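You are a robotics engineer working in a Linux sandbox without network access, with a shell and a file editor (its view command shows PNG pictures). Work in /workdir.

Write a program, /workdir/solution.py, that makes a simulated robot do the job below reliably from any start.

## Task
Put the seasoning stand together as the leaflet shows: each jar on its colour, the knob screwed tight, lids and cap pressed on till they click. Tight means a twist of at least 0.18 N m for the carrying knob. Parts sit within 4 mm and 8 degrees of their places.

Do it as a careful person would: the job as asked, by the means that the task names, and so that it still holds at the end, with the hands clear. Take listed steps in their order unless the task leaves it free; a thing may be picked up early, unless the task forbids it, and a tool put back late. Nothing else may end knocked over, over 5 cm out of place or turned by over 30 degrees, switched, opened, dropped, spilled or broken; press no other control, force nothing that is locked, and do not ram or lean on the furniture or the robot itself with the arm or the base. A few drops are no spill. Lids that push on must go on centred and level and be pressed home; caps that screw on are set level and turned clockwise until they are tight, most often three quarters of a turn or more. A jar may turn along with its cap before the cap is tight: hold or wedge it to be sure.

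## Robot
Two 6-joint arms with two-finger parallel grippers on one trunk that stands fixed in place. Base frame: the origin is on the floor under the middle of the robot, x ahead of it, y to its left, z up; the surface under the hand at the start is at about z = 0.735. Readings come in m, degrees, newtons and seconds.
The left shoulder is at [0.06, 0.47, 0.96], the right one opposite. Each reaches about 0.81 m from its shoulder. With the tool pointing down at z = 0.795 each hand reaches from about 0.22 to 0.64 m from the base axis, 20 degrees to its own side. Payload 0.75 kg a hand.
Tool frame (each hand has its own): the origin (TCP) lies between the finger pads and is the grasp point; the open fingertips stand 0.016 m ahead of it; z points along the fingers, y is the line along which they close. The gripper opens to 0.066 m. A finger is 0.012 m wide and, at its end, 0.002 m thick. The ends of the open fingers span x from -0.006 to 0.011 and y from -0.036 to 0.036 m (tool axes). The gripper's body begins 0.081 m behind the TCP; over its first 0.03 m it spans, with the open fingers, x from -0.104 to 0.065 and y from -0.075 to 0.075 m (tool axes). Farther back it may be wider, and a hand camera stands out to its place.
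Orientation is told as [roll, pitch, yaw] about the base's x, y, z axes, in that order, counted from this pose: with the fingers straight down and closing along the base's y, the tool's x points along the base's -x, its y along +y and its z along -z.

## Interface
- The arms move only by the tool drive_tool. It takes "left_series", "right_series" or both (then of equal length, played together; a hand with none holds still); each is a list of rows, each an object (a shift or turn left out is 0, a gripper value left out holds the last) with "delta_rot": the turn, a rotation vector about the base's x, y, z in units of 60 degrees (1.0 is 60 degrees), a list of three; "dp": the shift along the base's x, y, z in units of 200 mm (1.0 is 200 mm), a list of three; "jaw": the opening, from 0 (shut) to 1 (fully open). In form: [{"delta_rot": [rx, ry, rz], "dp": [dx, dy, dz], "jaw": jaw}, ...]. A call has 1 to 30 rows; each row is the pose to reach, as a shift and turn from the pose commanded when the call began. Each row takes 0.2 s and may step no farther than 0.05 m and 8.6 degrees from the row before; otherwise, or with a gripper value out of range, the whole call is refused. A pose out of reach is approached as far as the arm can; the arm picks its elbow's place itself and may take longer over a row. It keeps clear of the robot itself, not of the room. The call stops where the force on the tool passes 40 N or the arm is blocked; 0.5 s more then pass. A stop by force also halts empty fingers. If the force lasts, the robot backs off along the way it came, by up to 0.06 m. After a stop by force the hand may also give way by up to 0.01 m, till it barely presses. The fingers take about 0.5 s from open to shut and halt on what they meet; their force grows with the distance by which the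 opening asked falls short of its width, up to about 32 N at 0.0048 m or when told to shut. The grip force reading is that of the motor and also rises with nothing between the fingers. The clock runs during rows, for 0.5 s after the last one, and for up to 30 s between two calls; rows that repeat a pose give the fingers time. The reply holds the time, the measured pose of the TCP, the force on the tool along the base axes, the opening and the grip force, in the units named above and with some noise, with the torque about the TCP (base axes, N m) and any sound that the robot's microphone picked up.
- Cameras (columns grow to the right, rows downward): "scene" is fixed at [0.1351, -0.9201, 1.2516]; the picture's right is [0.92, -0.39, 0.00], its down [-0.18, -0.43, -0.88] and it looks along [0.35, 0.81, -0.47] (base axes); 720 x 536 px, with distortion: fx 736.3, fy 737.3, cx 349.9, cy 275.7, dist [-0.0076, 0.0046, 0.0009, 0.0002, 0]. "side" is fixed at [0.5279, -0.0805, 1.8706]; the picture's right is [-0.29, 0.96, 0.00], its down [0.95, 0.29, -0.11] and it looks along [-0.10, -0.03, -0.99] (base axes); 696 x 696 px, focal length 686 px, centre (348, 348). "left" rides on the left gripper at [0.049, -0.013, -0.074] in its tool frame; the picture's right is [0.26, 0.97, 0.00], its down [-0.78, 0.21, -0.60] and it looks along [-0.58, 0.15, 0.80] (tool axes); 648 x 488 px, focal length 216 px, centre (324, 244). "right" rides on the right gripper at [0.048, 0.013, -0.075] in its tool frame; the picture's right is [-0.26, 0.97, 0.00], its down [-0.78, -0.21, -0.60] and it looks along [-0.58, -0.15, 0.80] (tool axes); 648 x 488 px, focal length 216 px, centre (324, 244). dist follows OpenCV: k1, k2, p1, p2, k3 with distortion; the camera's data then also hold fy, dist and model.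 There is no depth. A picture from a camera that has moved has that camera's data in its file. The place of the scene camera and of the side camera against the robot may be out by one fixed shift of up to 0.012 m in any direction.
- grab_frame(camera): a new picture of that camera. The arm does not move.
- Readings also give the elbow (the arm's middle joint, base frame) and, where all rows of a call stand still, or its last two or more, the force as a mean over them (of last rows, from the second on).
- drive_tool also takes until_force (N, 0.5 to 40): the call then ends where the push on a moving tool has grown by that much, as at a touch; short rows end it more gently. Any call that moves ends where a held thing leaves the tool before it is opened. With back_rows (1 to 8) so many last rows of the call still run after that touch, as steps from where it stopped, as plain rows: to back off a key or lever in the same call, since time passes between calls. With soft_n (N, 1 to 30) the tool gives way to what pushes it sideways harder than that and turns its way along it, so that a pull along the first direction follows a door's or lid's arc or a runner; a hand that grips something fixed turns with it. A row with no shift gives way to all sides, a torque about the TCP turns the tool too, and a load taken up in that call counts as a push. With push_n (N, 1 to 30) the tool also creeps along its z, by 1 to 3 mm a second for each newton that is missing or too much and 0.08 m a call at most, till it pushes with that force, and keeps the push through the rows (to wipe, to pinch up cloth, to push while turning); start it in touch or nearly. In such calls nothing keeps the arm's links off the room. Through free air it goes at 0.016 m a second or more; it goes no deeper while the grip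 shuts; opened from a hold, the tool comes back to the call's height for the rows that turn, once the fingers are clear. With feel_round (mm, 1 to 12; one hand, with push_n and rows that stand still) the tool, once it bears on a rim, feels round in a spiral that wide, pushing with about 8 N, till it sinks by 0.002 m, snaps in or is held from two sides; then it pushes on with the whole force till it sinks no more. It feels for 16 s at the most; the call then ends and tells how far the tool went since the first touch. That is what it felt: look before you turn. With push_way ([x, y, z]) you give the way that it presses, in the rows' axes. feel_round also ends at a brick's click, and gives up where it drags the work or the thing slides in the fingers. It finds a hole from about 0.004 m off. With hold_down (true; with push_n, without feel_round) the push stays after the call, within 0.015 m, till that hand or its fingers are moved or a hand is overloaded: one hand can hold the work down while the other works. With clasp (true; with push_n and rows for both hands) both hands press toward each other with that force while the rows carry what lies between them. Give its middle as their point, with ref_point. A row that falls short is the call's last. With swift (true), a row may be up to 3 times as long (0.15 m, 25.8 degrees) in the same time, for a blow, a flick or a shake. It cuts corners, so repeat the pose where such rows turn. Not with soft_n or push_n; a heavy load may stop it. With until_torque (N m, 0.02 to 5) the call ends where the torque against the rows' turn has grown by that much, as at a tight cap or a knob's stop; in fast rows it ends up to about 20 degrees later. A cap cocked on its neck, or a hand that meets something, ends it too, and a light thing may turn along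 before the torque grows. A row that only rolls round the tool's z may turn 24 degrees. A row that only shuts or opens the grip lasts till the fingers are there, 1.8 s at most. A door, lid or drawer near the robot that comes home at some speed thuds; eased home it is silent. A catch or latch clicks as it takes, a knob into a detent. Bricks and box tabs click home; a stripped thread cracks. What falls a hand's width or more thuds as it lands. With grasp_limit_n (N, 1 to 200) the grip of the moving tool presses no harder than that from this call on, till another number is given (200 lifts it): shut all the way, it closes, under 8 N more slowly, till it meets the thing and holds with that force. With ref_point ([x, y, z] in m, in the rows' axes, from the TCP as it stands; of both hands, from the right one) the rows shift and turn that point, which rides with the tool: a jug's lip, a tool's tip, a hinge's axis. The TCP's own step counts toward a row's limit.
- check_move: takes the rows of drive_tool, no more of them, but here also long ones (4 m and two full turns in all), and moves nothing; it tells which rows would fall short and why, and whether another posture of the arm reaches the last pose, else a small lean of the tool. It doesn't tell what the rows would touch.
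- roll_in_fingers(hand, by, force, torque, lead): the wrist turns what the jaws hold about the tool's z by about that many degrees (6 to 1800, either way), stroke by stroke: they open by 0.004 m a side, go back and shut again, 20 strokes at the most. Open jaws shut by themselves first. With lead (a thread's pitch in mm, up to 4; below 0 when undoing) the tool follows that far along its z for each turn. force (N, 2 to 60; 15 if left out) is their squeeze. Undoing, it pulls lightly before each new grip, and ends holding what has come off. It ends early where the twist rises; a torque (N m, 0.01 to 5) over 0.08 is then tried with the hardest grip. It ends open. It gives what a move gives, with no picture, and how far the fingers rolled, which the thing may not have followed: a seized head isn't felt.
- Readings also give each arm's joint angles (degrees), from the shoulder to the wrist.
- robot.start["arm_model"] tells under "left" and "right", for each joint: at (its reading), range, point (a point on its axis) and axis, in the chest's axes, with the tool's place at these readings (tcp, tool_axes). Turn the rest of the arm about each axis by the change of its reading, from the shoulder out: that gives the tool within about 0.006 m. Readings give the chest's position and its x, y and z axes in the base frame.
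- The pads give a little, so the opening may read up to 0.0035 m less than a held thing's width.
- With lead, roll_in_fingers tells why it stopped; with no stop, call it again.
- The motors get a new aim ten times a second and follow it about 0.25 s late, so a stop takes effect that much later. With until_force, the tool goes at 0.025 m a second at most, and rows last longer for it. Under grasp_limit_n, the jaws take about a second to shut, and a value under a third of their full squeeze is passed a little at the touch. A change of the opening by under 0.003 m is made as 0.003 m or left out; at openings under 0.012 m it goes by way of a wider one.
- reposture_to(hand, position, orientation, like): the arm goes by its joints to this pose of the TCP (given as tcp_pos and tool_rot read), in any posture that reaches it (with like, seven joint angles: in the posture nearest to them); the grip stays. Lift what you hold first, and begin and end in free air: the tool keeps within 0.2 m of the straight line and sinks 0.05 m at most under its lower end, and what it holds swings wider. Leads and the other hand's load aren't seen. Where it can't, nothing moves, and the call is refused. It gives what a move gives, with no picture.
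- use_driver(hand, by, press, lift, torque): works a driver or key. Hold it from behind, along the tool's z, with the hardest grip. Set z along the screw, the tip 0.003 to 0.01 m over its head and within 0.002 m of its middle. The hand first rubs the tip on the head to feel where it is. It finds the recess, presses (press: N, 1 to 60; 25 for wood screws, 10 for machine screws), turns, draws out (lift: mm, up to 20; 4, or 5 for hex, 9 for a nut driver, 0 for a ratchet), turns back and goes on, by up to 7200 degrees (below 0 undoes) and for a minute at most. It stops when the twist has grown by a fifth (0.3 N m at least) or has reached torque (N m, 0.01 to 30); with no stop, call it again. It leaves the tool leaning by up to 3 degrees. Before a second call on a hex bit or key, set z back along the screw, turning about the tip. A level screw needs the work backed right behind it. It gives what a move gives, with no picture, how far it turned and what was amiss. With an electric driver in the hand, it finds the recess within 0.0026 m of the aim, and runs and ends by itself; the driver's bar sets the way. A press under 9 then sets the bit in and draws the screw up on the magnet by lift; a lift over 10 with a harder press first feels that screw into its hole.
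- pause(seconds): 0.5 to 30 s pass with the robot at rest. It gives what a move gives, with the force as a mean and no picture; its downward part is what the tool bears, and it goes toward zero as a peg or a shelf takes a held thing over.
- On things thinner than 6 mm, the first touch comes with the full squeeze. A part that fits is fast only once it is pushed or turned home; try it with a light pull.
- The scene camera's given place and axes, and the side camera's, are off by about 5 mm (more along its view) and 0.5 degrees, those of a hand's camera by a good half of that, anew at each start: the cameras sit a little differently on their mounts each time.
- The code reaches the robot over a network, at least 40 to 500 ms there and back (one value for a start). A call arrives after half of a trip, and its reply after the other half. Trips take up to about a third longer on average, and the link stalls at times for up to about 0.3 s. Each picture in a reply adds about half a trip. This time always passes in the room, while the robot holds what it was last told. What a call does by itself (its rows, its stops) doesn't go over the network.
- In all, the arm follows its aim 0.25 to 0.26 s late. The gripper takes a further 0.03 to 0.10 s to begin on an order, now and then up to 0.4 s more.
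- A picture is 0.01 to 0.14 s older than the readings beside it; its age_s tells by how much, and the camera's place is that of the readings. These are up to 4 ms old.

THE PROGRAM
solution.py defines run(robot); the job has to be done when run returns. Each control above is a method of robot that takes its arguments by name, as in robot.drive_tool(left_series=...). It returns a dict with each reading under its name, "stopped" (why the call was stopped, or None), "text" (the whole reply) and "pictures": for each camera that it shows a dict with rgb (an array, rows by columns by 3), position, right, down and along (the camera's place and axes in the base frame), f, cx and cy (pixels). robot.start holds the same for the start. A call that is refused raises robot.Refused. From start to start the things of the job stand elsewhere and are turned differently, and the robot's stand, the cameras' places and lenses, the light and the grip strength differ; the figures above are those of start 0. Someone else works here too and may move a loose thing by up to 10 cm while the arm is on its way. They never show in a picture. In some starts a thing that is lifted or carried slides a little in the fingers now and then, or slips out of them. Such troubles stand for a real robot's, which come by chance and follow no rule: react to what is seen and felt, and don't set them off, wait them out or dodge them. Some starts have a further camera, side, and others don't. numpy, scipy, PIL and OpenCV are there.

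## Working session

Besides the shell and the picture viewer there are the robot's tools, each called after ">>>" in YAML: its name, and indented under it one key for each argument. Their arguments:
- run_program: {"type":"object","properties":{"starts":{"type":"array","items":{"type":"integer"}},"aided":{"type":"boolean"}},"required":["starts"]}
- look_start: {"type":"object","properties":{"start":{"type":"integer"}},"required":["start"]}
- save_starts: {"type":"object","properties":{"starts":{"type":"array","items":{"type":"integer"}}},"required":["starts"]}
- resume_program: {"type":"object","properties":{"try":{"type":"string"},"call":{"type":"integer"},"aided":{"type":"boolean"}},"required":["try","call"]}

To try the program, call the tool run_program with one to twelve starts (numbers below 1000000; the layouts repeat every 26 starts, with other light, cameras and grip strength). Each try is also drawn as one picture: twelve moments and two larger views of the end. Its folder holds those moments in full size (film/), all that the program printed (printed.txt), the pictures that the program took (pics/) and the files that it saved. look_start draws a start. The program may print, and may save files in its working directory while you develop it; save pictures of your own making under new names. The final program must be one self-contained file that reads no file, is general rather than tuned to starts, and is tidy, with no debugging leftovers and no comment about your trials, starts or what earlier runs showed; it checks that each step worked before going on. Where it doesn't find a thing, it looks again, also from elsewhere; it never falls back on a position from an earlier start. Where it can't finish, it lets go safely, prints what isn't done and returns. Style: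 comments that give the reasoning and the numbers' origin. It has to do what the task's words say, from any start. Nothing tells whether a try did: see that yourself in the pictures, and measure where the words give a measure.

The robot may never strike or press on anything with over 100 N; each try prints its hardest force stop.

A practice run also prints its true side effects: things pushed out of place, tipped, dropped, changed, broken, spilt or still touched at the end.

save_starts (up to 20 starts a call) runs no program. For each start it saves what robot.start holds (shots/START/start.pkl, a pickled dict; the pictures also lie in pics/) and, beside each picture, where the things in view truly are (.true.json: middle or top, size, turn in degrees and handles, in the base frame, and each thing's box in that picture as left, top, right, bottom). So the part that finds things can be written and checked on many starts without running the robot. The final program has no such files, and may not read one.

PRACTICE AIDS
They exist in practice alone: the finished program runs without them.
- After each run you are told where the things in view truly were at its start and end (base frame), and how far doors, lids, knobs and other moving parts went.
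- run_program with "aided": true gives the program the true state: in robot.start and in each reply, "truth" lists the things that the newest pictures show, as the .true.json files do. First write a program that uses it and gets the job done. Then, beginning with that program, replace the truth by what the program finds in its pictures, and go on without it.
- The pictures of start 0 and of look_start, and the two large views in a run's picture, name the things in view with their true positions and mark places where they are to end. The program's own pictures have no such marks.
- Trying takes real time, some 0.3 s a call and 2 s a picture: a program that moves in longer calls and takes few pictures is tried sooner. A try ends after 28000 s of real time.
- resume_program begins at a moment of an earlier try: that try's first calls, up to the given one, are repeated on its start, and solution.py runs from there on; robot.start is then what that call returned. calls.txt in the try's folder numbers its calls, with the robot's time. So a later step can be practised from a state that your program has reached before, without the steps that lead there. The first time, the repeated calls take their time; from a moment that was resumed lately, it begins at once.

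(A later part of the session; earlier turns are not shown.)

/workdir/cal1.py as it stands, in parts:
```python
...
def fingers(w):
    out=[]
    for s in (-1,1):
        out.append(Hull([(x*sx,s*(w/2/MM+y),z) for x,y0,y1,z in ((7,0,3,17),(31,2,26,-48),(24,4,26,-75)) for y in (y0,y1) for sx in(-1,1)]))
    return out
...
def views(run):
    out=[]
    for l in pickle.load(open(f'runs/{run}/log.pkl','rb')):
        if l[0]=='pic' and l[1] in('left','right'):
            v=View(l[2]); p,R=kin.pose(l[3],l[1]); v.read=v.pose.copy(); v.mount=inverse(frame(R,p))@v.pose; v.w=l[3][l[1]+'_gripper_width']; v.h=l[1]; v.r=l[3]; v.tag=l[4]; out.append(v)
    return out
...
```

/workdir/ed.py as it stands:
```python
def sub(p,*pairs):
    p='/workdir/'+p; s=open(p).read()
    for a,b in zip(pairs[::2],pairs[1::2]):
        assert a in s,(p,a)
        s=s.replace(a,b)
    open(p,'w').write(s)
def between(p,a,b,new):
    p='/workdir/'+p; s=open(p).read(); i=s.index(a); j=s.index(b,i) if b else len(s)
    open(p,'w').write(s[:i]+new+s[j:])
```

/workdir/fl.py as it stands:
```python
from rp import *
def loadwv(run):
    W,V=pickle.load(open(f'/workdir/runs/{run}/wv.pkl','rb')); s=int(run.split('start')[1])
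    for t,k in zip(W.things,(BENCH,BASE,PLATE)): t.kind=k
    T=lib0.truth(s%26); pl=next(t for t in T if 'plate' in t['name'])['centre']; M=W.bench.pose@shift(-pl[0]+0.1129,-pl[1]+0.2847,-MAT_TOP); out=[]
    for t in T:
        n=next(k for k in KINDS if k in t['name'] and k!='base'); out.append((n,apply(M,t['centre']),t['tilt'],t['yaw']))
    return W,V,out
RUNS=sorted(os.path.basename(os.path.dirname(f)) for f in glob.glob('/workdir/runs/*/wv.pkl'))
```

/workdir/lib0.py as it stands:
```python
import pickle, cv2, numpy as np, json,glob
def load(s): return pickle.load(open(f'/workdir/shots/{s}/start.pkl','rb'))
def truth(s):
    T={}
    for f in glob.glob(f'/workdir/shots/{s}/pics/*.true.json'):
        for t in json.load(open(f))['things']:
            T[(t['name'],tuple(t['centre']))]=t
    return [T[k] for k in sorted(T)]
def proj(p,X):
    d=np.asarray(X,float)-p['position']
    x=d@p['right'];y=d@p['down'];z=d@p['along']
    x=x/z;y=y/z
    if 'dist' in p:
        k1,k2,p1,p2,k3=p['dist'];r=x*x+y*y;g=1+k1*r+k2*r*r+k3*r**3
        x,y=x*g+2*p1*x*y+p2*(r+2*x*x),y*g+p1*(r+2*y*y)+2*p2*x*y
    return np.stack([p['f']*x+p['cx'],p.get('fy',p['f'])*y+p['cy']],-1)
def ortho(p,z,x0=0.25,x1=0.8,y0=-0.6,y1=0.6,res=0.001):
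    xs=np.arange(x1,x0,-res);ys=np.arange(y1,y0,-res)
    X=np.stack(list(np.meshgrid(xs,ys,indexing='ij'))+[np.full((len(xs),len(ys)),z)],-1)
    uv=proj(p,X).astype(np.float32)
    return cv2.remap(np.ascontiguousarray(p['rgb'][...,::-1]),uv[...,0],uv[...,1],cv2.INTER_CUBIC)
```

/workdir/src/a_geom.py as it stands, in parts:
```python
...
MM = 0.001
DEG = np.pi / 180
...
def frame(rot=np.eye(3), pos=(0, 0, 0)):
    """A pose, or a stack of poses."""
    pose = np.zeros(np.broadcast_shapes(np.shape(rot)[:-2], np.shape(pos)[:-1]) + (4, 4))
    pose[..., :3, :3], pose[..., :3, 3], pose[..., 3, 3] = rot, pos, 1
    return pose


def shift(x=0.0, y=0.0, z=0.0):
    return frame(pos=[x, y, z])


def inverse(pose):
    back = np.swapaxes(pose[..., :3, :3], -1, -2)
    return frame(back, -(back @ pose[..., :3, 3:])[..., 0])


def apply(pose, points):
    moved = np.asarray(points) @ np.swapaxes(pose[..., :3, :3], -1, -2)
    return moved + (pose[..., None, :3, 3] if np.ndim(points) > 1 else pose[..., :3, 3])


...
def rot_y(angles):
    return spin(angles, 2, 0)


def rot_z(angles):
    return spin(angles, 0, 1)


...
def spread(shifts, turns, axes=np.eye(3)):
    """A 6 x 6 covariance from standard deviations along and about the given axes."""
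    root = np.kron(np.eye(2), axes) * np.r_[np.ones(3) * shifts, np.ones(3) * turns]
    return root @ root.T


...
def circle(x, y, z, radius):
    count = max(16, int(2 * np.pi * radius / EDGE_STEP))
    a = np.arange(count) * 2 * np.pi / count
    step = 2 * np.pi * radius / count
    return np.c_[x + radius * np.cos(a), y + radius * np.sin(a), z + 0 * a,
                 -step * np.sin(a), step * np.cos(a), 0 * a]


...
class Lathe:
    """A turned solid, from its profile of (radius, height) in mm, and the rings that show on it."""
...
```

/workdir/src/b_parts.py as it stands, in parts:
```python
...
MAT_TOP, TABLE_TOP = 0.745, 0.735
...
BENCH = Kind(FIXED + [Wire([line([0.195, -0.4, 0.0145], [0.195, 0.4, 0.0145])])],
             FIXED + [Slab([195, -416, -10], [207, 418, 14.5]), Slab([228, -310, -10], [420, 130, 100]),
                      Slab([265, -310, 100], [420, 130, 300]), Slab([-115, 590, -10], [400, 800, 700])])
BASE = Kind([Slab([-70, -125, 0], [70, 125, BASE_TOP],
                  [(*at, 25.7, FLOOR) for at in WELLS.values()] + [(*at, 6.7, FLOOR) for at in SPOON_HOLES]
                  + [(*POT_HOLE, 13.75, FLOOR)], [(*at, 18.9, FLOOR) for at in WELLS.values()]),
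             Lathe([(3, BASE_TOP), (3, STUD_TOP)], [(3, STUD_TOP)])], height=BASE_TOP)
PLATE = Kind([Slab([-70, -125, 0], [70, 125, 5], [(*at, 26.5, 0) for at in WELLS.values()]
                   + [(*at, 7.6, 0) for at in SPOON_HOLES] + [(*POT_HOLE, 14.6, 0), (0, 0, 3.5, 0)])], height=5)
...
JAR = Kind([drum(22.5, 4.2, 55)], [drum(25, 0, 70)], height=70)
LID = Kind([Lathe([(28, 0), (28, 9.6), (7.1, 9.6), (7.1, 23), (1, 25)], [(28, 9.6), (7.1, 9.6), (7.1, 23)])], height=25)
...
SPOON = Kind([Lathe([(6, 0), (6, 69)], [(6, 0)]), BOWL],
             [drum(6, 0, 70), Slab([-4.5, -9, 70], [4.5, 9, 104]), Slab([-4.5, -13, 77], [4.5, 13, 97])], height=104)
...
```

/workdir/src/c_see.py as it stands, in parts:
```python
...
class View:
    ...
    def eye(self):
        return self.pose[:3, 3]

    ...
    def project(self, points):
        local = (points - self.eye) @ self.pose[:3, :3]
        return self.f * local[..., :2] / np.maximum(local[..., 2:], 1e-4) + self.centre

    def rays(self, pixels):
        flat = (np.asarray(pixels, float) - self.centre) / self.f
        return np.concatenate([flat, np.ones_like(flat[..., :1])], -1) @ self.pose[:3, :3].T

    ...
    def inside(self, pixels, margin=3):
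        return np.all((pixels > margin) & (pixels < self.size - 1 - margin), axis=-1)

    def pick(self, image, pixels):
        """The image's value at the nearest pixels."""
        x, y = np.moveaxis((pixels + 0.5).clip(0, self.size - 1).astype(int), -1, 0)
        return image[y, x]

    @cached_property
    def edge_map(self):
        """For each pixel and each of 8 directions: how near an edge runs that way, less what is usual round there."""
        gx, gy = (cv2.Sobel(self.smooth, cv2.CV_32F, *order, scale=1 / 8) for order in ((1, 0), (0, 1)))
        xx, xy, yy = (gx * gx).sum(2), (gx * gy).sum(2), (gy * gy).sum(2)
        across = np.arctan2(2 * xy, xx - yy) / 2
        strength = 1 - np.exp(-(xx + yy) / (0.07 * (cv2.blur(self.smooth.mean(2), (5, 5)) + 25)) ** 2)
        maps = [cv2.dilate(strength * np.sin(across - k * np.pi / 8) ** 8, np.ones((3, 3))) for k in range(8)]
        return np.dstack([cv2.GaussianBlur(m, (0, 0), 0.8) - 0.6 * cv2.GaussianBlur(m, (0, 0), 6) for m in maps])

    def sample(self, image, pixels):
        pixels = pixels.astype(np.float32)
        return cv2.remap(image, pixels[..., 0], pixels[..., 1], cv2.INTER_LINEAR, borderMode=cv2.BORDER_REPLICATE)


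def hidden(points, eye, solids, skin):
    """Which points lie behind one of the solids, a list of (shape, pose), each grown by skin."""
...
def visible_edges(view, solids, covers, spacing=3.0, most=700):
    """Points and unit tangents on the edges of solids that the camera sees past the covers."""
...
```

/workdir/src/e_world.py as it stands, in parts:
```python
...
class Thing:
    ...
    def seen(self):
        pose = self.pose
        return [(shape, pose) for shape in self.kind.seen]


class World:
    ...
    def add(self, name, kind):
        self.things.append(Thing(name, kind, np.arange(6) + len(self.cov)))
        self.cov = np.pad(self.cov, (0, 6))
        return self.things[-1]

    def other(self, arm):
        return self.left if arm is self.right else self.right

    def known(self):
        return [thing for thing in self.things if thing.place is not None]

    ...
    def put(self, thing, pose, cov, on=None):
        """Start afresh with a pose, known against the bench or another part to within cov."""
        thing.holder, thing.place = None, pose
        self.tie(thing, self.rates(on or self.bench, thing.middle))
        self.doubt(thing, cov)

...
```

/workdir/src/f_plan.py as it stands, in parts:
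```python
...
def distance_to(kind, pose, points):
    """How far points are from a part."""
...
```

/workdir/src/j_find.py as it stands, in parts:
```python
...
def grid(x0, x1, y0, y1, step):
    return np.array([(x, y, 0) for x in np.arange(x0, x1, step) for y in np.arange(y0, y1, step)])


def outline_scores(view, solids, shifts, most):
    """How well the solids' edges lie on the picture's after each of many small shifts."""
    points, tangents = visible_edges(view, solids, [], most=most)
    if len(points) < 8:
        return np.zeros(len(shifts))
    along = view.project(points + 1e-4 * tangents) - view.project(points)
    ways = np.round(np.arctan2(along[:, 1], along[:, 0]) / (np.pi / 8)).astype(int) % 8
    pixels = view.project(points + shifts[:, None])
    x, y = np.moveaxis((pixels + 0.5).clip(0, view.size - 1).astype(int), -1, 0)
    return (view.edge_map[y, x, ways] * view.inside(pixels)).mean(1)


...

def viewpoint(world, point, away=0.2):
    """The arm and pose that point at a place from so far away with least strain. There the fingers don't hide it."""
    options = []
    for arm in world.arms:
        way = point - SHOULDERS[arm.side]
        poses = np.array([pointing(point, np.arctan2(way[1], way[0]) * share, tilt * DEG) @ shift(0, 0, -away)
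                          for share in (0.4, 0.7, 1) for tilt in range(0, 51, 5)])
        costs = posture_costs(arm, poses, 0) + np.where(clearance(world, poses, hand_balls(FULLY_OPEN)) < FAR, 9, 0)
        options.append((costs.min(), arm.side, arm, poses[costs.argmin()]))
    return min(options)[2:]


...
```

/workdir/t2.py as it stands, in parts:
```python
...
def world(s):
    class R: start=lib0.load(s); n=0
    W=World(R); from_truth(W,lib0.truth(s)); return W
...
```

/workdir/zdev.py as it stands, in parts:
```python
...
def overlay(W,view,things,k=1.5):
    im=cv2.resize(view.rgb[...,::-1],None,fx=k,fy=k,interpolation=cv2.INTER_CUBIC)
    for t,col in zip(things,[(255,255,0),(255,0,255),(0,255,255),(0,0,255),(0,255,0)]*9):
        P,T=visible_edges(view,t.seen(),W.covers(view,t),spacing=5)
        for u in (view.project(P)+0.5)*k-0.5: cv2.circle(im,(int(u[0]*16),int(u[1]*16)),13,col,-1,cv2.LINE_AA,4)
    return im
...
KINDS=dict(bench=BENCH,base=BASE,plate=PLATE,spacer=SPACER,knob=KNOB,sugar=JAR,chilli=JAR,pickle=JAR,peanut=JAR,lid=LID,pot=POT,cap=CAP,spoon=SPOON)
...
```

View /workdir/v/a.png

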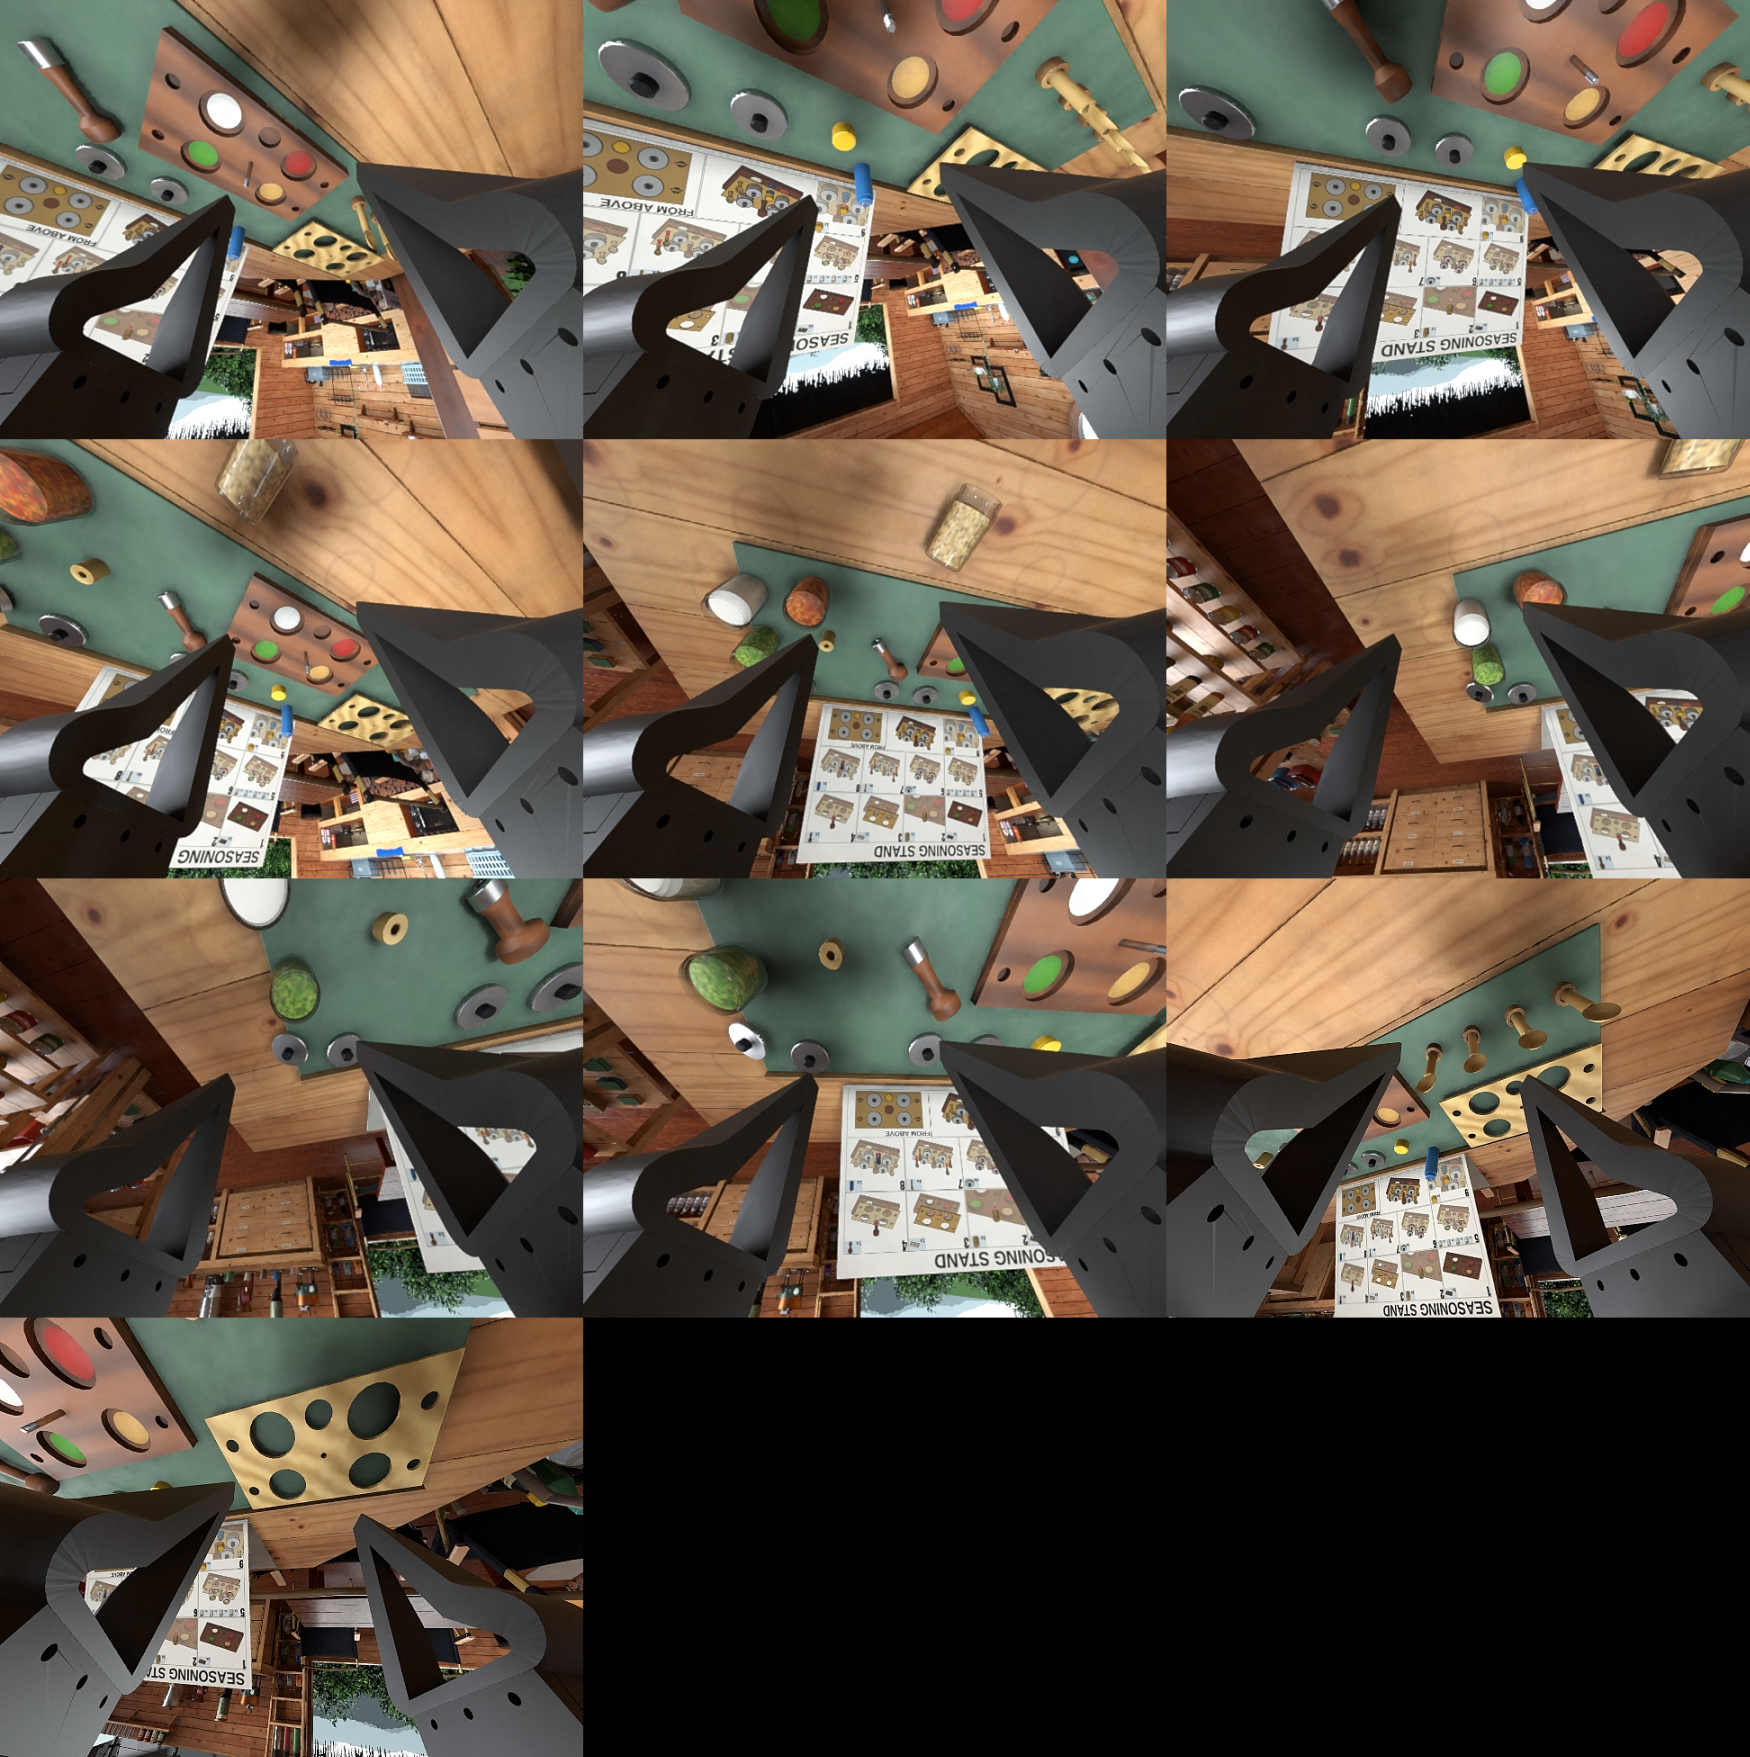

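```bash
cd /workdir && export OMP_NUM_THREADS=1 OPENBLAS_NUM_THREADS=1 && python - <<'E'
import lib0
for s in range(26):
    T=lib0.truth(s); print(s,[(t['name'].split()[-1] if 'jar' not in t['name'].split()[-1] else t['name'].split()[0],t['tilt'],round(t['centre'][2],3)) for t in T if t['tilt']>1])
E
python - <<'E'
from fl import *
for r in RUNS[:6]:
    W,V,T=loadwv(r)
    for v in V[1:3]:
        c=np.log(v.smooth+4); t=np.dstack([c[...,0]-c[...,1],c[...,2]-c[...,1],c[...,1]])
        px=v.project(apply(W.bench.pose,grid(-0.08,0.19,-0.4,-0.13,0.01))); px=px[v.inside(px)]; m=np.median(v.pick(t,px),0)
        t=t-m; y=(t[:200,:,1]<-0.9)
        print(r,m.round(2),y.sum(),np.percentile(t[:200][y],[20,50,80],axis=0).T.round(2).tolist() if y.sum() else '')
E
```

```text
0 [('spacer', 90, 0.745)]
1 []
2 [('sugar', 90, 0.76)]
3 [('knob', 85, 0.76)]
4 [('spacer', 90, 0.745), ('sugar', 90, 0.76)]
5 [('knob', 85, 0.76)]
6 [('knob', 85, 0.76), ('lid', 21, 0.756), ('peanut', 90, 0.76)]
7 [('sugar', 14, 0.774)]
8 [('peanut', 90, 0.76)]
9 [('sugar', 90, 0.76)]
10 [('knob', 84, 0.76), ('sugar', 13, 0.774)]
11 [('spacer', 90, 0.745), ('knob', 85, 0.76)]
12 [('knob', 85, 0.76), ('chilli', 90, 0.76)]
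13 [('knob', 85, 0.76), ('lid', 20, 0.756)]
14 [('knob', 85, 0.76), ('chilli', 90, 0.76), ('lid', 17, 0.755)]
15 [('knob', 84, 0.76), ('chilli', 90, 0.76), ('sugar', 90, 0.76)]
16 [('knob', 85, 0.76), ('lid', 19, 0.756), ('sugar', 90, 0.76)]
17 [('knob', 84, 0.76), ('chilli', 90, 0.76), ('sugar', 14, 0.774)]
18 [('knob', 85, 0.76), ('lid', 20, 0.756)]
19 [('knob', 85, 0.76)]
20 []
21 [('sugar', 90, 0.76)]
22 [('knob', 85, 0.76)]
23 [('knob', 85, 0.76), ('sugar', 90, 0.76)]
24 [('chilli', 11, 0.774)]
25 []
015_start54 [ 0.1 -0.1  3.3] 2 [[0.59, 0.6, 0.62], [-0.94, -0.94, -0.94], [-0.34, -0.31, -0.28]]
015_start54 [ 0.3 -0.3  3.7] 92 [[-0.05, -0.03, -0.01], [-1.51, -1.14, -0.97], [0.36, 0.56, 0.94]]
015_start56 [-0.2 -0.1  4.8] 336 [[0.3, 0.32, 0.41], [-1.16, -1.12, -1.03], [0.13, 0.7, 0.72]]
015_start56 [-0.2 -0.1  4.7] 0 
015_start58 [-0.2 -0.1  4.8] 1724 [[-0.25, -0.23, 0.38], [-1.07, -1.01, -0.94], [-0.57, -0.52, 0.34]]
015_start58 [-0.2 -0.1  4.7] 126 [[0.42, 0.43, 0.44], [-1.19, -1.11, -1.01], [0.07, 0.33, 0.43]]
015_start59 [ 0.1 -0.1  3.7] 0 
015_start59 [-0.1 -0.1  5. ] 355 [[0.31, 0.38, 0.44], [-1.24, -1.03, -0.91], [-0.9, -0.18, 0.3]]
015_start62 [ 0.  -0.   3.7] 5 [[0.4, 0.52, 0.55], [-0.95, -0.94, -0.94], [-0.4, -0.19, -0.07]]
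015_start62 [-0.2 -0.1  4.9] 41 [[0.45, 0.54, 0.74], [-0.98, -0.94, -0.92], [-1.99, -1.89, -1.83]]
015_start65 [-0.1 -0.1  4.7] 371 [[0.3, 0.34, 0.36], [-1.12, -1.03, -0.94], [-0.28, 0.04, 0.45]]
015_start65 [-0.2 -0.1  4.7] 160 [[0.42, 0.45, 0.46], [-1.27, -1.15, -1.03], [-0.13, 0.12, 0.31]]
```

```bash
cd /workdir && export OMP_NUM_THREADS=1 OPENBLAS_NUM_THREADS=1 && python - <<'E'
from ed import *
sub('src/c_see.py','''    def sample(self, image, pixels):''','''    @cached_property
    def past_fingers(self):
        """Which pixels show the room and not the camera's own fingers."""
        pixels = np.moveaxis(np.mgrid[2:self.size[1]:4, 2:self.size[0]:4][::-1], 0, -1)
        behind = hidden(self.eye + self.rays(pixels).reshape(-1, 3), self.eye, self.covers(), 1.5 * MM)
        return cv2.resize(np.uint8(~behind).reshape(pixels.shape[:2]), tuple(self.size), interpolation=cv2.INTER_NEAREST) > 0

    def shows(self, pixels):
        return self.inside(pixels) & self.pick(self.past_fingers, pixels)

    def sample(self, image, pixels):''')
between('src/j_find.py','def outline_scores','def viewpoint','''def outline_scores(view, solids, motions, most, covers=()):
    """How well the solids' edges lie on the picture's after each of many small motions, and the share in sight."""
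    points, tangents = visible_edges(view, solids, covers, most=most)
    if len(points) < 8:
        return np.zeros((2, len(motions)))
    along = view.project(points + 1e-4 * tangents) - view.project(points)
    ways = np.round(np.arctan2(along[:, 1], along[:, 0]) / (np.pi / 8)).astype(int) % 8
    pixels = view.project(apply(motions, points))
    x, y = np.moveaxis((pixels + 0.5).clip(0, view.size - 1).astype(int), -1, 0)
    shown = view.shows(pixels)
    return (view.edge_map[y, x, ways] * shown).sum(1) / (shown.sum(1) + 4), shown.mean(1)


def find_bench(view):
    """The mat's pose in the scene camera's picture, wherever it lies within the arms' reach."""
    best = []
    for angle in np.arange(-6, 7, 2) * DEG:
        pose, shifts = frame(rot_z(angle), [0.48, 0, MAT_TOP]), frame(pos=grid(-0.12, 0.12, -0.3, 0.3, 5 * MM))
        scores = np.prod(outline_scores(view, [(shape, pose) for shape in BENCH.seen + BASE.seen], shifts, 150), 0)
        best.append((scores.max(), shifts[scores.argmax()] @ pose))
    return max(best, key=lambda found: found[0])[1]


# A part's colour as log(R/G), log(B/G) and log(G), each less the mat's in the same picture, which takes out
# the camera's cast; then the radius and height (mm) of a ring of points that lie within that colour.
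TINTS = {"spoon": (0.53, -0.49, -0.3, 3, 45), "plate": (0.38, -0.42, 0.3, 9, 5), "pot": (-0.5, 0.48, -0.4, 6, 35),
         "cap": (0.4, -1.1, 0.3, 7, 12), "pickle": (0.03, -0.44, 0.1, 12, 30), "chilli": (0.7, -0.2, -0.1, 12, 30),
         "sugar": (0.22, 0.09, 0.5, 12, 30), "lid": (0.24, 0.13, -0.1, 19, 9), "knob": (0.58, -0.14, -0.5, 8, 78),
         "peanut": (0.35, -0.18, 0.3, 12, 30), "spacer": (0.4, -0.28, 0.1, 7, 20)}


def ground(world, places, skip):
    """The height of what a part would lie on at each place."""
    heights = np.full(len(places), TABLE_TOP)
    for thing in {world.bench, world.base, world.plate} - {skip}:
        slab, local = thing.kind.seen[0], apply(inverse(thing.pose), places)
        over = ((local > slab.low) & (local < slab.high))[:, :2].all(1)
        heights[over] = np.maximum(heights[over], thing.pose[2, 3] + slab.high[2])
    return heights


class Search:
    """Looks for a part in pictures taken from several sides: by its colour first, then by its outline."""

    def __init__(self, world, views, thing):
        self.world, self.views, self.thing, self.kind = world, views, thing, thing.kind
        *tint, radius, height = TINTS[thing.name.split()[0]]
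        self.ring = circle(0, 0, height * MM, radius * MM)[::max(3, int(radius)), :3]
        self.colours = [self.colour_map(view, tint) for view in views]
        self.others = [other for other in world.known() if other is not thing]

    def colour_map(self, view, tint):
        logs = np.log(view.smooth + 4)
        logs = np.dstack([logs[..., 0] - logs[..., 1], logs[..., 2] - logs[..., 1], logs[..., 1]])
        mat = apply(self.world.bench.pose, grid(-0.08, 0.19, -0.41, 0.41, 10 * MM))
        mat = view.project(mat[ground(self.world, mat, None) < MAT_TOP + 5 * MM])
        mat = view.pick(logs, mat[view.shows(mat)])
        # Of what lies there, the greener half is mat for sure.
        off = logs - np.median(mat[mat[:, 0] <= np.median(mat[:, 0])], 0) - tint
        return np.exp(-0.5 * ((off / [0.14, 0.12 + 0.15 * abs(tint[1]), 0.9]) ** 2).sum(2))

    def colour(self, poses):
        """How well the colour suits each pose in each picture, and how much that picture counts."""
        points, found = apply(poses, self.ring), []
        for view, colours in zip(self.views, self.colours):
            pixels = view.project(points)
            shown = view.shows(pixels).mean(1)
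            near = (0.25 / np.linalg.norm(points[:, 0] - view.eye, axis=1)).clip(0, 1) ** 2
            found.append([view.pick(colours, pixels).mean(1), near * shown ** 2])
        return np.moveaxis(found, 1, 0)

    def scores(self, pose, motions, covered=False):
        colours, weights = self.colour(motions @ pose)
        outlines = np.zeros(colours.shape)
        for k in np.argsort(-weights.mean(1))[:5]:
            covers = [solid for other in self.others if covered for solid in other.seen()]
            outlines[k], shown = outline_scores(self.views[k], [(shape, pose) for shape in self.kind.seen], motions, 30, covers)
            weights[k] *= shown
        weights *= outlines != 0
        return (weights * outlines * (0.25 + colours)).sum(0) / (weights.sum(0) + 0.3)

    def resting(self):
        """The ways in which the part may rest, each with its middle over the origin and its lowest point at zero."""
        rots = [np.eye(3)] if self.kind is not PLATE else list(rot_z(np.arange(-40, 41, 4) * DEG))
        if self.kind not in (LID, PLATE):
            rots += list(rot_z(np.arange(0, 360, 20) * DEG) @ rot_y(np.pi / 2))
        poses = frame(np.array(rots)) @ shift(*-self.kind.middle)
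        poses[:, 2, 3] -= apply(poses, self.kind.skin)[..., 2].min(1)
        return poses

    def candidates(self, places):
        places[:, 2] = ground(self.world, places, self.thing)
        found = []
        for pose in self.resting():
            middles = places + apply(pose, self.kind.middle)
            free = np.min([distance_to(other.kind, other.pose, middles) for other in self.others], 0) > 2 * MM
            colours, weights = self.colour(frame(pos=places[free]) @ pose)
            likely = places[free][(colours * weights).sum(0) > 0.3 * weights.sum(0) + 0.02]
            # An outline hardly changes within 60 mm, so the places share it tile by tile.
            tiles = np.floor(likely[:, :2] / (60 * MM)) @ [1, 100]
            for tile in np.unique(tiles):
                here = likely[tiles == tile]
                middle = here.mean(0)
                scores = self.scores(shift(*middle) @ pose, frame(pos=here - middle))
                found.append((scores.max(), shift(*here[scores.argmax()]) @ pose))
        return sorted(found, key=lambda candidate: -candidate[0])

    def refine(self, pose):
        """Random tries round a pose, ever closer: the part may also lean on the mat's edge."""
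        for size in (1, 1, 0.6, 0.35, 0.2):
            steps = self.world.rng.normal(size=(200, 6)) * size * np.r_[[2.5 * MM] * 3, [6 * DEG] * 3]
            steps[0], middle = 0, apply(pose, self.kind.middle)
            motions = frame(Rotation.from_rotvec(steps[:, 3:]).as_matrix(), middle + steps[:, :3]) @ shift(*-middle)
            scores = self.scores(pose, motions, covered=True)
            pose = motions[scores.argmax()] @ pose
        return scores.max(), pose

    def best(self, places):
        """The score and pose of the likeliest find among these places."""
        return max([self.refine(pose) for _, pose in self.candidates(places)[:6]], key=lambda found: found[0], default=(0, None))


''')
E
cat > t5.py <<'E'
from fl import *
import time
ORDER=['pot','cap','pickle','chilli','sugar','lid','lid','lid','lid','knob','peanut','spacer']
for r in sys.argv[1:] or RUNS:
    W,V,T=loadwv(r); t0=time.time(); out=[]
    for n,c,tilt,yaw in T:
        if n=='spoon': W.put(W.add('spoon',SPOON),shift(c[0],c[1],MAT_TOP),spread(MM,DEG))
    for n in ORDER:
        th=W.add(n,KINDS[n]); S=Search(W,V,th); t1=time.time()
        C=S.candidates(apply(W.bench.pose,grid(-0.2,0.25,-0.52,0.25,4*MM))); F=sorted([S.refine(p) for _,p in C[:6]],key=lambda f:-f[0])
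        if not F: out.append(n+' NONE'); continue
        sc,p=F[0]; m=apply(p,th.kind.middle); W.put(th,p,spread(MM,DEG))
        tr=min([t for t in T if t[0]==n],key=lambda t:np.linalg.norm(t[1]-m),default=None)
        far=[c for c in C if np.linalg.norm(apply(c[1],th.kind.middle)-m)>0.03]
        out.append('%s %.2f/%.2f/%.2f'%(n,sc,C[0][0],far[0][0] if far else 0)+(' d%.0f t%.0f'%(np.linalg.norm(tr[1]-m)/MM,np.arccos(p[2,2])/DEG-tr[2]) if tr else ''))
    print(r,'%.0fs'%(time.time()-t0),' | '.join(out),flush=True)
    ims=[overlay(W,v,W.things[3:],1) for v in V]; ims+=[0*ims[0]]*(12-len(ims))
    cv2.imwrite('v/f_%s.png'%r[-2:],np.vstack([np.hstack([m[:300] for m in ims[i:i+3]]) for i in range(0,12,3)]))
E
python t5.py 015_start58
```

```text
015_start58 70s pot 0.47/0.45/0.18 d1 t2 | cap 0.48/0.46/0.00 | pickle 0.44/0.43/0.16 d4 t2 | chilli 0.36/0.35/0.18 d2 t2 | sugar 0.55/0.52/0.24 d4 t2 | lid 0.59/0.56/0.55 d2 t2 | lid 0.56/0.55/0.45 d1 t1 | lid 0.51/0.45/0.45 d1 t1 | lid 0.52/0.45/0.45 d2 t1 | knob 0.45/0.32/0.20 d1 t-0 | peanut 0.42/0.31/0.21 d5 t-2 | spacer 0.59/0.51/0.25 d2 t1
```

```bash
cd /workdir && export OMP_NUM_THREADS=1 OPENBLAS_NUM_THREADS=1 && (python t5.py 015_start54 015_start56 015_start59 015_start62 015_start65 015_start66 > o1.txt 2>&1 & python t5.py 015_start67 015_start68 015_start69 015_start70 015_start75 > o2.txt 2>&1; wait); cat o1.txt o2.txt
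```

```text
015_start54 56s pot 0.46/0.43/0.11 d2 t2 | cap 0.62/0.57/0.00 | pickle 0.42/0.39/0.12 d4 t1 | chilli 0.42/0.37/0.17 d3 t2 | sugar 0.51/0.41/0.19 d7 t7 | lid 0.53/0.50/0.49 d1 t2 | lid 0.54/0.49/0.43 d2 t1 | lid 0.49/0.43/0.43 d2 t2 | lid 0.46/0.43/0.38 d4 t2 | knob 0.43/0.39/0.22 d1 t1 | peanut 0.44/0.40/0.19 d3 t3 | spacer 0.54/0.38/0.26 d2 t1
015_start56 58s pot 0.41/0.39/0.19 d2 t2 | cap 0.54/0.51/0.00 | pickle 0.47/0.43/0.07 d5 t2 | chilli 0.42/0.34/0.20 d3 t2 | sugar 0.47/0.37/0.26 d6 t-1 | lid 0.60/0.59/0.59 d2 t0 | lid 0.59/0.59/0.54 d2 t3 | lid 0.55/0.54/0.47 d3 t1 | lid 0.51/0.47/0.17 d4 t3 | knob 0.43/0.39/0.22 d0 t1 | peanut 0.51/0.46/0.26 d2 t1 | spacer 0.52/0.42/0.26 d1 t-2
015_start59 60s pot 0.45/0.42/0.14 d1 t2 | cap 0.51/0.49/0.00 | pickle 0.44/0.43/0.12 d2 t2 | chilli 0.36/0.30/0.15 d2 t2 | sugar 0.47/0.32/0.24 d5 t-0 | lid 0.55/0.52/0.52 d1 t0 | lid 0.54/0.52/0.48 d2 t0 | lid 0.54/0.48/0.46 d4 t1 | lid 0.51/0.46/0.20 d4 t3 | knob 0.40/0.37/0.16 d1 t3 | peanut 0.45/0.38/0.21 d3 t2 | spacer 0.46/0.43/0.26 d1 t3
015_start62 62s pot 0.43/0.41/0.20 d2 t1 | cap 0.46/0.45/0.00 | pickle 0.44/0.42/0.08 d2 t4 | chilli 0.39/0.31/0.18 d9 t5 | sugar 0.42/0.27/0.24 d2 t-0 | lid 0.62/0.58/0.51 d1 t1 | lid 0.59/0.51/0.51 d1 t2 | lid 0.56/0.51/0.50 d2 t2 | lid 0.58/0.50/0.50 d1 t1 | knob 0.42/0.35/0.23 d1 t1 | peanut 0.47/0.40/0.24 d4 t1 | spacer 0.44/0.40/0.26 d3 t5
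015_start65 64s pot 0.53/0.49/0.30 d3 t2 | cap 0.42/0.41/0.00 | pickle 0.40/0.34/0.12 d12 t2 | chilli 0.35/0.32/0.24 d4 t4 | sugar 0.49/0.49/0.27 d3 t1 | lid 0.58/0.56/0.54 d2 t2 | lid 0.58/0.54/0.40 d1 t1 | lid 0.50/0.40/0.40 d1 t1 | lid 0.54/0.40/0.40 d2 t1 | knob 0.45/0.27/0.22 d2 t-1 | peanut 0.45/0.38/0.18 d2 t2 | spacer 0.48/0.32/0.26 d1 t3
015_start66 64s pot 0.34/0.29/0.13 d5 t11 | cap 0.64/0.61/0.00 | pickle 0.48/0.43/0.10 d4 t0 | chilli 0.33/0.28/0.20 d10 t11 | sugar 0.53/0.51/0.20 d5 t2 | lid 0.59/0.57/0.50 d2 t1 | lid 0.58/0.50/0.49 d2 t0 | lid 0.54/0.49/0.34 d1 t2 | lid 0.51/0.34/0.34 d2 t1 | knob 0.39/0.33/0.23 d1 t-1 | peanut 0.50/0.46/0.21 d2 t1 | spacer 0.59/0.48/0.28 d2 t3
015_start67 57s pot 0.40/0.40/0.20 d2 t1 | cap 0.55/0.55/0.00 | pickle 0.44/0.40/0.10 d5 t1 | chilli 0.44/0.40/0.19 d3 t-3 | sugar 0.51/0.39/0.21 d11 t-3 | lid 0.59/0.58/0.54 d1 t2 | lid 0.56/0.54/0.54 d1 t2 | lid 0.56/0.54/0.54 d2 t3 | lid 0.56/0.54/0.54 d3 t1 | knob 0.43/0.36/0.21 d1 t1 | peanut 0.47/0.46/0.20 d3 t1 | spacer 0.54/0.43/0.28 d2 t3
015_start68 57s pot 0.49/0.46/0.21 d1 t0 | cap 0.57/0.54/0.00 | pickle 0.44/0.42/0.09 d3 t1 | chilli 0.40/0.31/0.22 d7 t2 | sugar 0.45/0.41/0.18 d9 t-14 | lid 0.58/0.55/0.53 d2 t1 | lid 0.56/0.53/0.53 d1 t2 | lid 0.56/0.53/0.37 d1 t1 | lid 0.55/0.37/0.37 d2 t1 | knob 0.39/0.32/0.17 d2 t-0 | peanut 0.44/0.40/0.18 d2 t2 | spacer 0.55/0.49/0.28 d2 t3
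015_start69 60s pot 0.44/0.42/0.17 d1 t0 | cap 0.55/0.53/0.00 | pickle 0.42/0.39/0.11 d4 t2 | chilli 0.45/0.40/0.23 d11 t-2 | sugar 0.47/0.29/0.19 d3 t-1 | lid 0.60/0.54/0.54 d1 t2 | lid 0.58/0.54/0.51 d1 t1 | lid 0.56/0.51/0.51 d1 t3 | lid 0.55/0.51/0.51 d2 t1 | knob 0.45/0.28/0.20 d2 t1 | peanut 0.48/0.44/0.18 d1 t0 | spacer 0.52/0.48/0.26 d3 t12
015_start70 63s pot 0.48/0.46/0.23 d1 t1 | cap 0.61/0.57/0.00 | pickle 0.44/0.39/0.14 d4 t4 | chilli 0.42/0.37/0.22 d8 t4 | sugar 0.53/0.51/0.22 d1 t2 | lid 0.61/0.58/0.52 d1 t2 | lid 0.59/0.52/0.52 d2 t3 | lid 0.60/0.52/0.49 d3 t1 | lid 0.54/0.49/0.49 d2 t4 | knob 0.40/0.36/0.19 d2 t-1 | peanut 0.47/0.43/0.22 d3 t1 | spacer 0.51/0.39/0.26 d2 t7
015_start75 64s pot 0.44/0.42/0.18 d2 t0 | cap 0.55/0.56/0.00 | pickle 0.47/0.43/0.15 d2 t2 | chilli 0.40/0.31/0.19 d11 t3 | sugar 0.45/0.37/0.24 d11 t-4 | lid 0.59/0.58/0.58 d3 t2 | lid 0.59/0.58/0.51 d3 t2 | lid 0.56/0.51/0.51 d1 t2 | lid 0.52/0.51/0.51 d2 t2 | knob 0.43/0.26/0.21 d0 t1 | peanut 0.47/0.43/0.20 d2 t0 | spacer 0.51/0.43/0.30 d1 t5
```

```bash
cd /workdir && export OMP_NUM_THREADS=1 OPENBLAS_NUM_THREADS=1 && python - <<'E'
from fl import *
rows=[]
for r in RUNS:
    W,V,T=loadwv(r)
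    for n,c,tilt,yaw in T:
        if tilt>80 and KINDS[n] is JAR:
            vs=sorted([v for v in V if v.inside(v.project(c),25)],key=lambda v:np.linalg.norm(v.eye-c))[:2]
            for v in vs:
                u=v.project(c); s=v.f*0.06/((c-v.eye)@v.pose[:3,2]); k=150/s
                im=cv2.warpAffine(v.rgb[...,::-1],np.array([[k,0,150-k*u[0]],[0,k,150-k*u[1]]]),(300,300),flags=cv2.INTER_CUBIC)
                cv2.putText(im,'%s %s %d'%(r[-2:],n,yaw),(3,15),0,0.5,(255,255,255),1); rows.append(im)
rows+=[0*rows[0]]*(-len(rows)%6)
cv2.imwrite('v/a.png',np.vstack([np.hstack(rows[i:i+6]) for i in range(0,len(rows),6)]))
E
```

```text
(no output)
```

View /workdir/v/a.png

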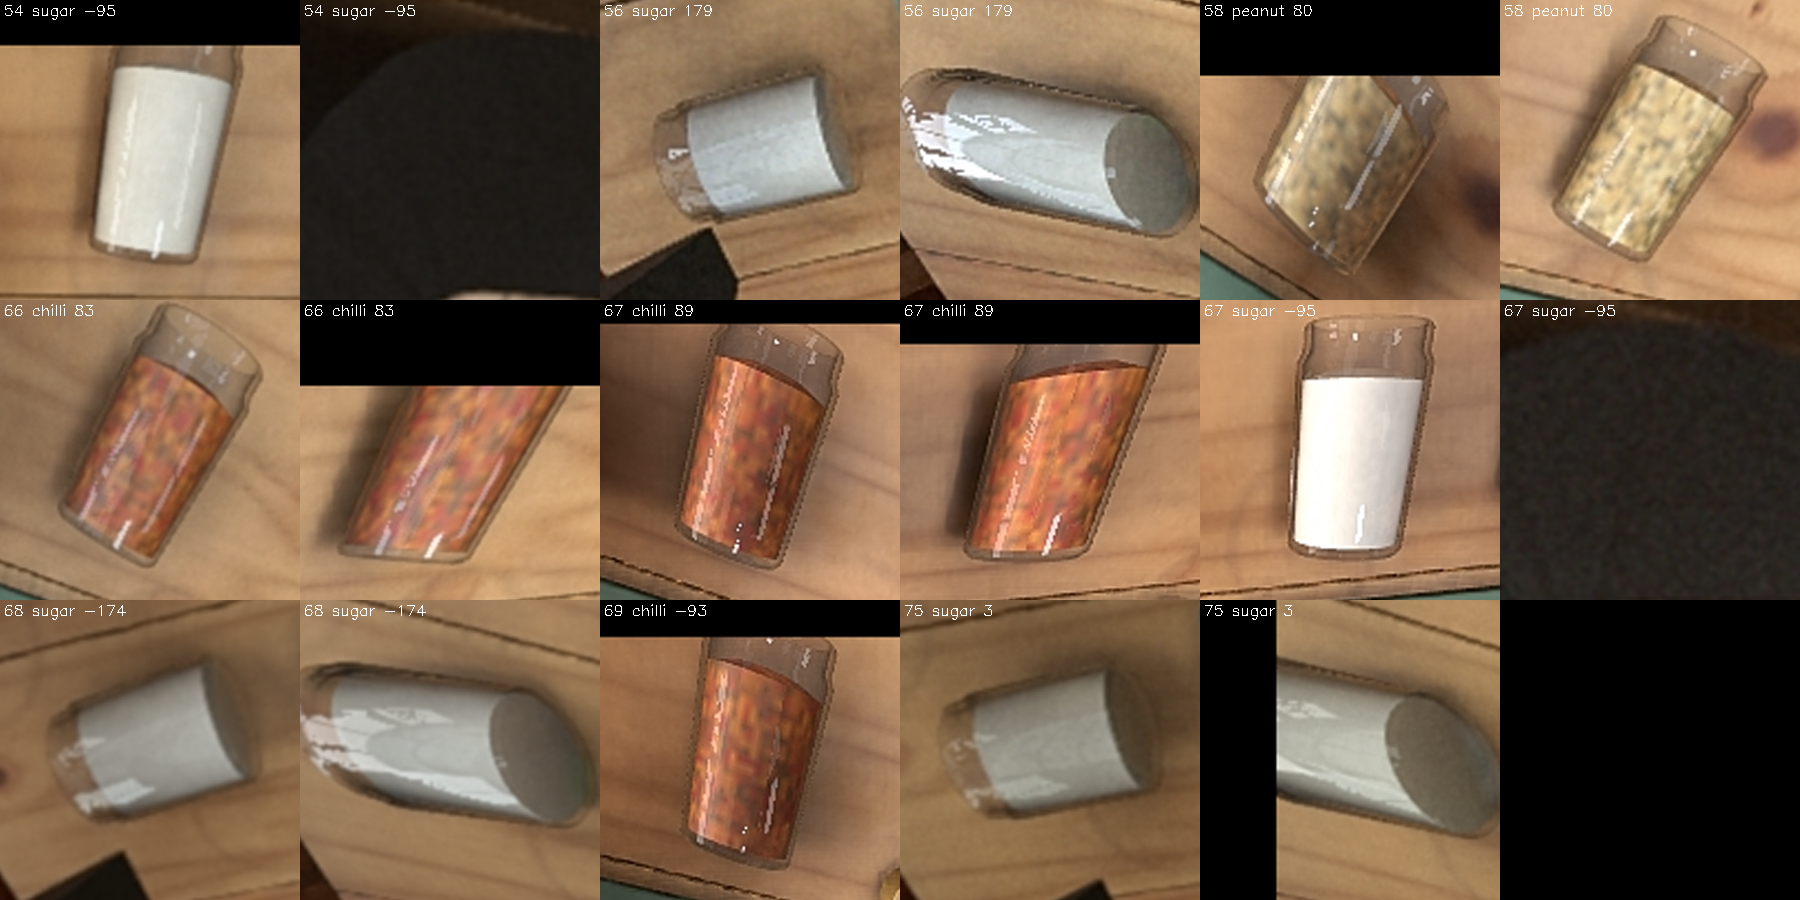

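```bash
cd /workdir && export OMP_NUM_THREADS=1 OPENBLAS_NUM_THREADS=1 && python - <<'E'
from ed import *
sub('src/j_find.py','''            scores = self.scores(pose, motions, covered=True)
''','''            points = apply(motions @ pose, self.kind.skin)
            heights = points[..., 2] - ground(self.world, points.reshape(-1, 3), self.thing).reshape(points.shape[:2])
            motions[:, 2, 3] -= heights.min(1)
            # It has to touch the ground, and it would rather have its middle low.
            scores = self.scores(pose, motions, covered=True) - 4 * (apply(motions, middle)[:, 2] - middle[2])
''')
E
cat > t6.py <<'E'
from fl import *
for r in RUNS:
    W,V,T=loadwv(r)
    for n,c,tilt,yaw in T:
        if KINDS[n] is JAR and tilt>5:
            th=W.add(n,JAR); S=Search(W,V,th); sc,p=S.best(grid(c[0]-0.03,c[0]+0.03,c[1]-0.03,c[1]+0.03,4*MM))
            line='%s %s %.2f tilt %.0f/%d '%(r[-2:],n,sc,np.arccos(p[2,2])/DEG,tilt)
            if tilt>80:
              for P in (p,p@shift(0,0,59.2*MM)@frame(rot_y(np.pi))):
                line+='| d%s '%((apply(P,JAR.middle)-c)/MM).round()
                for G in (Lathe([(25,55),(25,58),(23.7,60),(23.7,70)],[(23.7,70)]),Lathe([(25,55),(25,70)],[(25,70)])):
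                    s=np.array([outline_scores(v,[(G,P)],np.eye(4)[None],60,[(JAR.seen[0],P)])[:,0] for v in V]); w=S.colour(P[None])[1][:,0]*s[:,1]*(s[:,0]!=0)
                    line+='%.2f '%((s[:,0]*w).sum()/(w.sum()+0.1))
            else: line+='d%s'%((apply(p,JAR.middle)-c)/MM).round()
            print(line,flush=True)
E
python t6.py
```

```text
Traceback (most recent call last):
  File "/workdir/t6.py", line 12, in <module>
    s=np.array([outline_scores(v,[(G,P)],np.eye(4)[None],60,[(JAR.seen[0],P)])[:,0] for v in V]); w=S.colour(P[None])[1][:,0]*s[:,1]*(s[:,0]!=0)
                ~~~~~~~~~~~~~~~~~~~~~~~~~~~~~~~~~~~~~~~~~~~~~~~~~~~~~~~~~~~~~~^^^^^
TypeError: tuple indices must be integers or slices, not tuple
```

```bash
cd /workdir && export OMP_NUM_THREADS=1 OPENBLAS_NUM_THREADS=1 && sed -i 's/s=np.array(\[outline_scores(v,\[(G,P)\],np.eye(4)\[None\],60,\[(JAR.seen\[0\],P)\])\[:,0\] for v in V\])/s=np.array([outline_scores(v,[(G,P)],np.eye(4)[None],60,[(JAR.seen[0],P)]) for v in V])[...,0]/' t6.py && python t6.py
```

```text
54 sugar 0.50 tilt 90/90 | d[11.  5. -0.] 0.21 0.19 | d[ 1.  6. -0.] 0.18 0.08 
56 sugar 0.48 tilt 92/90 | d[ 2. 15.  1.] 0.04 0.04 | d[2. 4. 2.] 0.18 0.17 
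58 peanut 0.41 tilt 93/90 | d[ 9. -0.  2.] 0.05 0.05 | d[-1.  1.  2.] 0.20 0.11 
59 sugar 0.49 tilt 12/14 d[-1.  2.  0.]
62 sugar 0.41 tilt 12/13 d[-0.  2.  0.]
66 chilli 0.34 tilt 86/90 | d[13.  1.  2.] -0.03 -0.02 | d[2. 3. 1.] 0.32 0.27 
67 chilli 0.44 tilt 89/90 | d[10.  3.  0.] 0.04 0.05 | d[-0.  3. -0.] 0.31 0.21 
67 sugar 0.50 tilt 87/90 | d[11. -0.  2.] 0.21 0.21 | d[0. 1. 1.] 0.40 0.23 
68 sugar 0.44 tilt 90/90 | d[-1. 14.  0.] 0.05 0.04 | d[-0.  4. -0.] 0.32 0.20 
69 chilli 0.46 tilt 92/90 | d[1. 1. 0.] 0.33 0.35 | d[11.  0.  1.] 0.28 0.26 
69 sugar 0.48 tilt 13/14 d[-1.  3.  1.]
75 sugar 0.44 tilt 87/90 | d[1. 3. 2.] 0.04 0.05 | d[-0. 14.  1.] 0.05 0.06 
```

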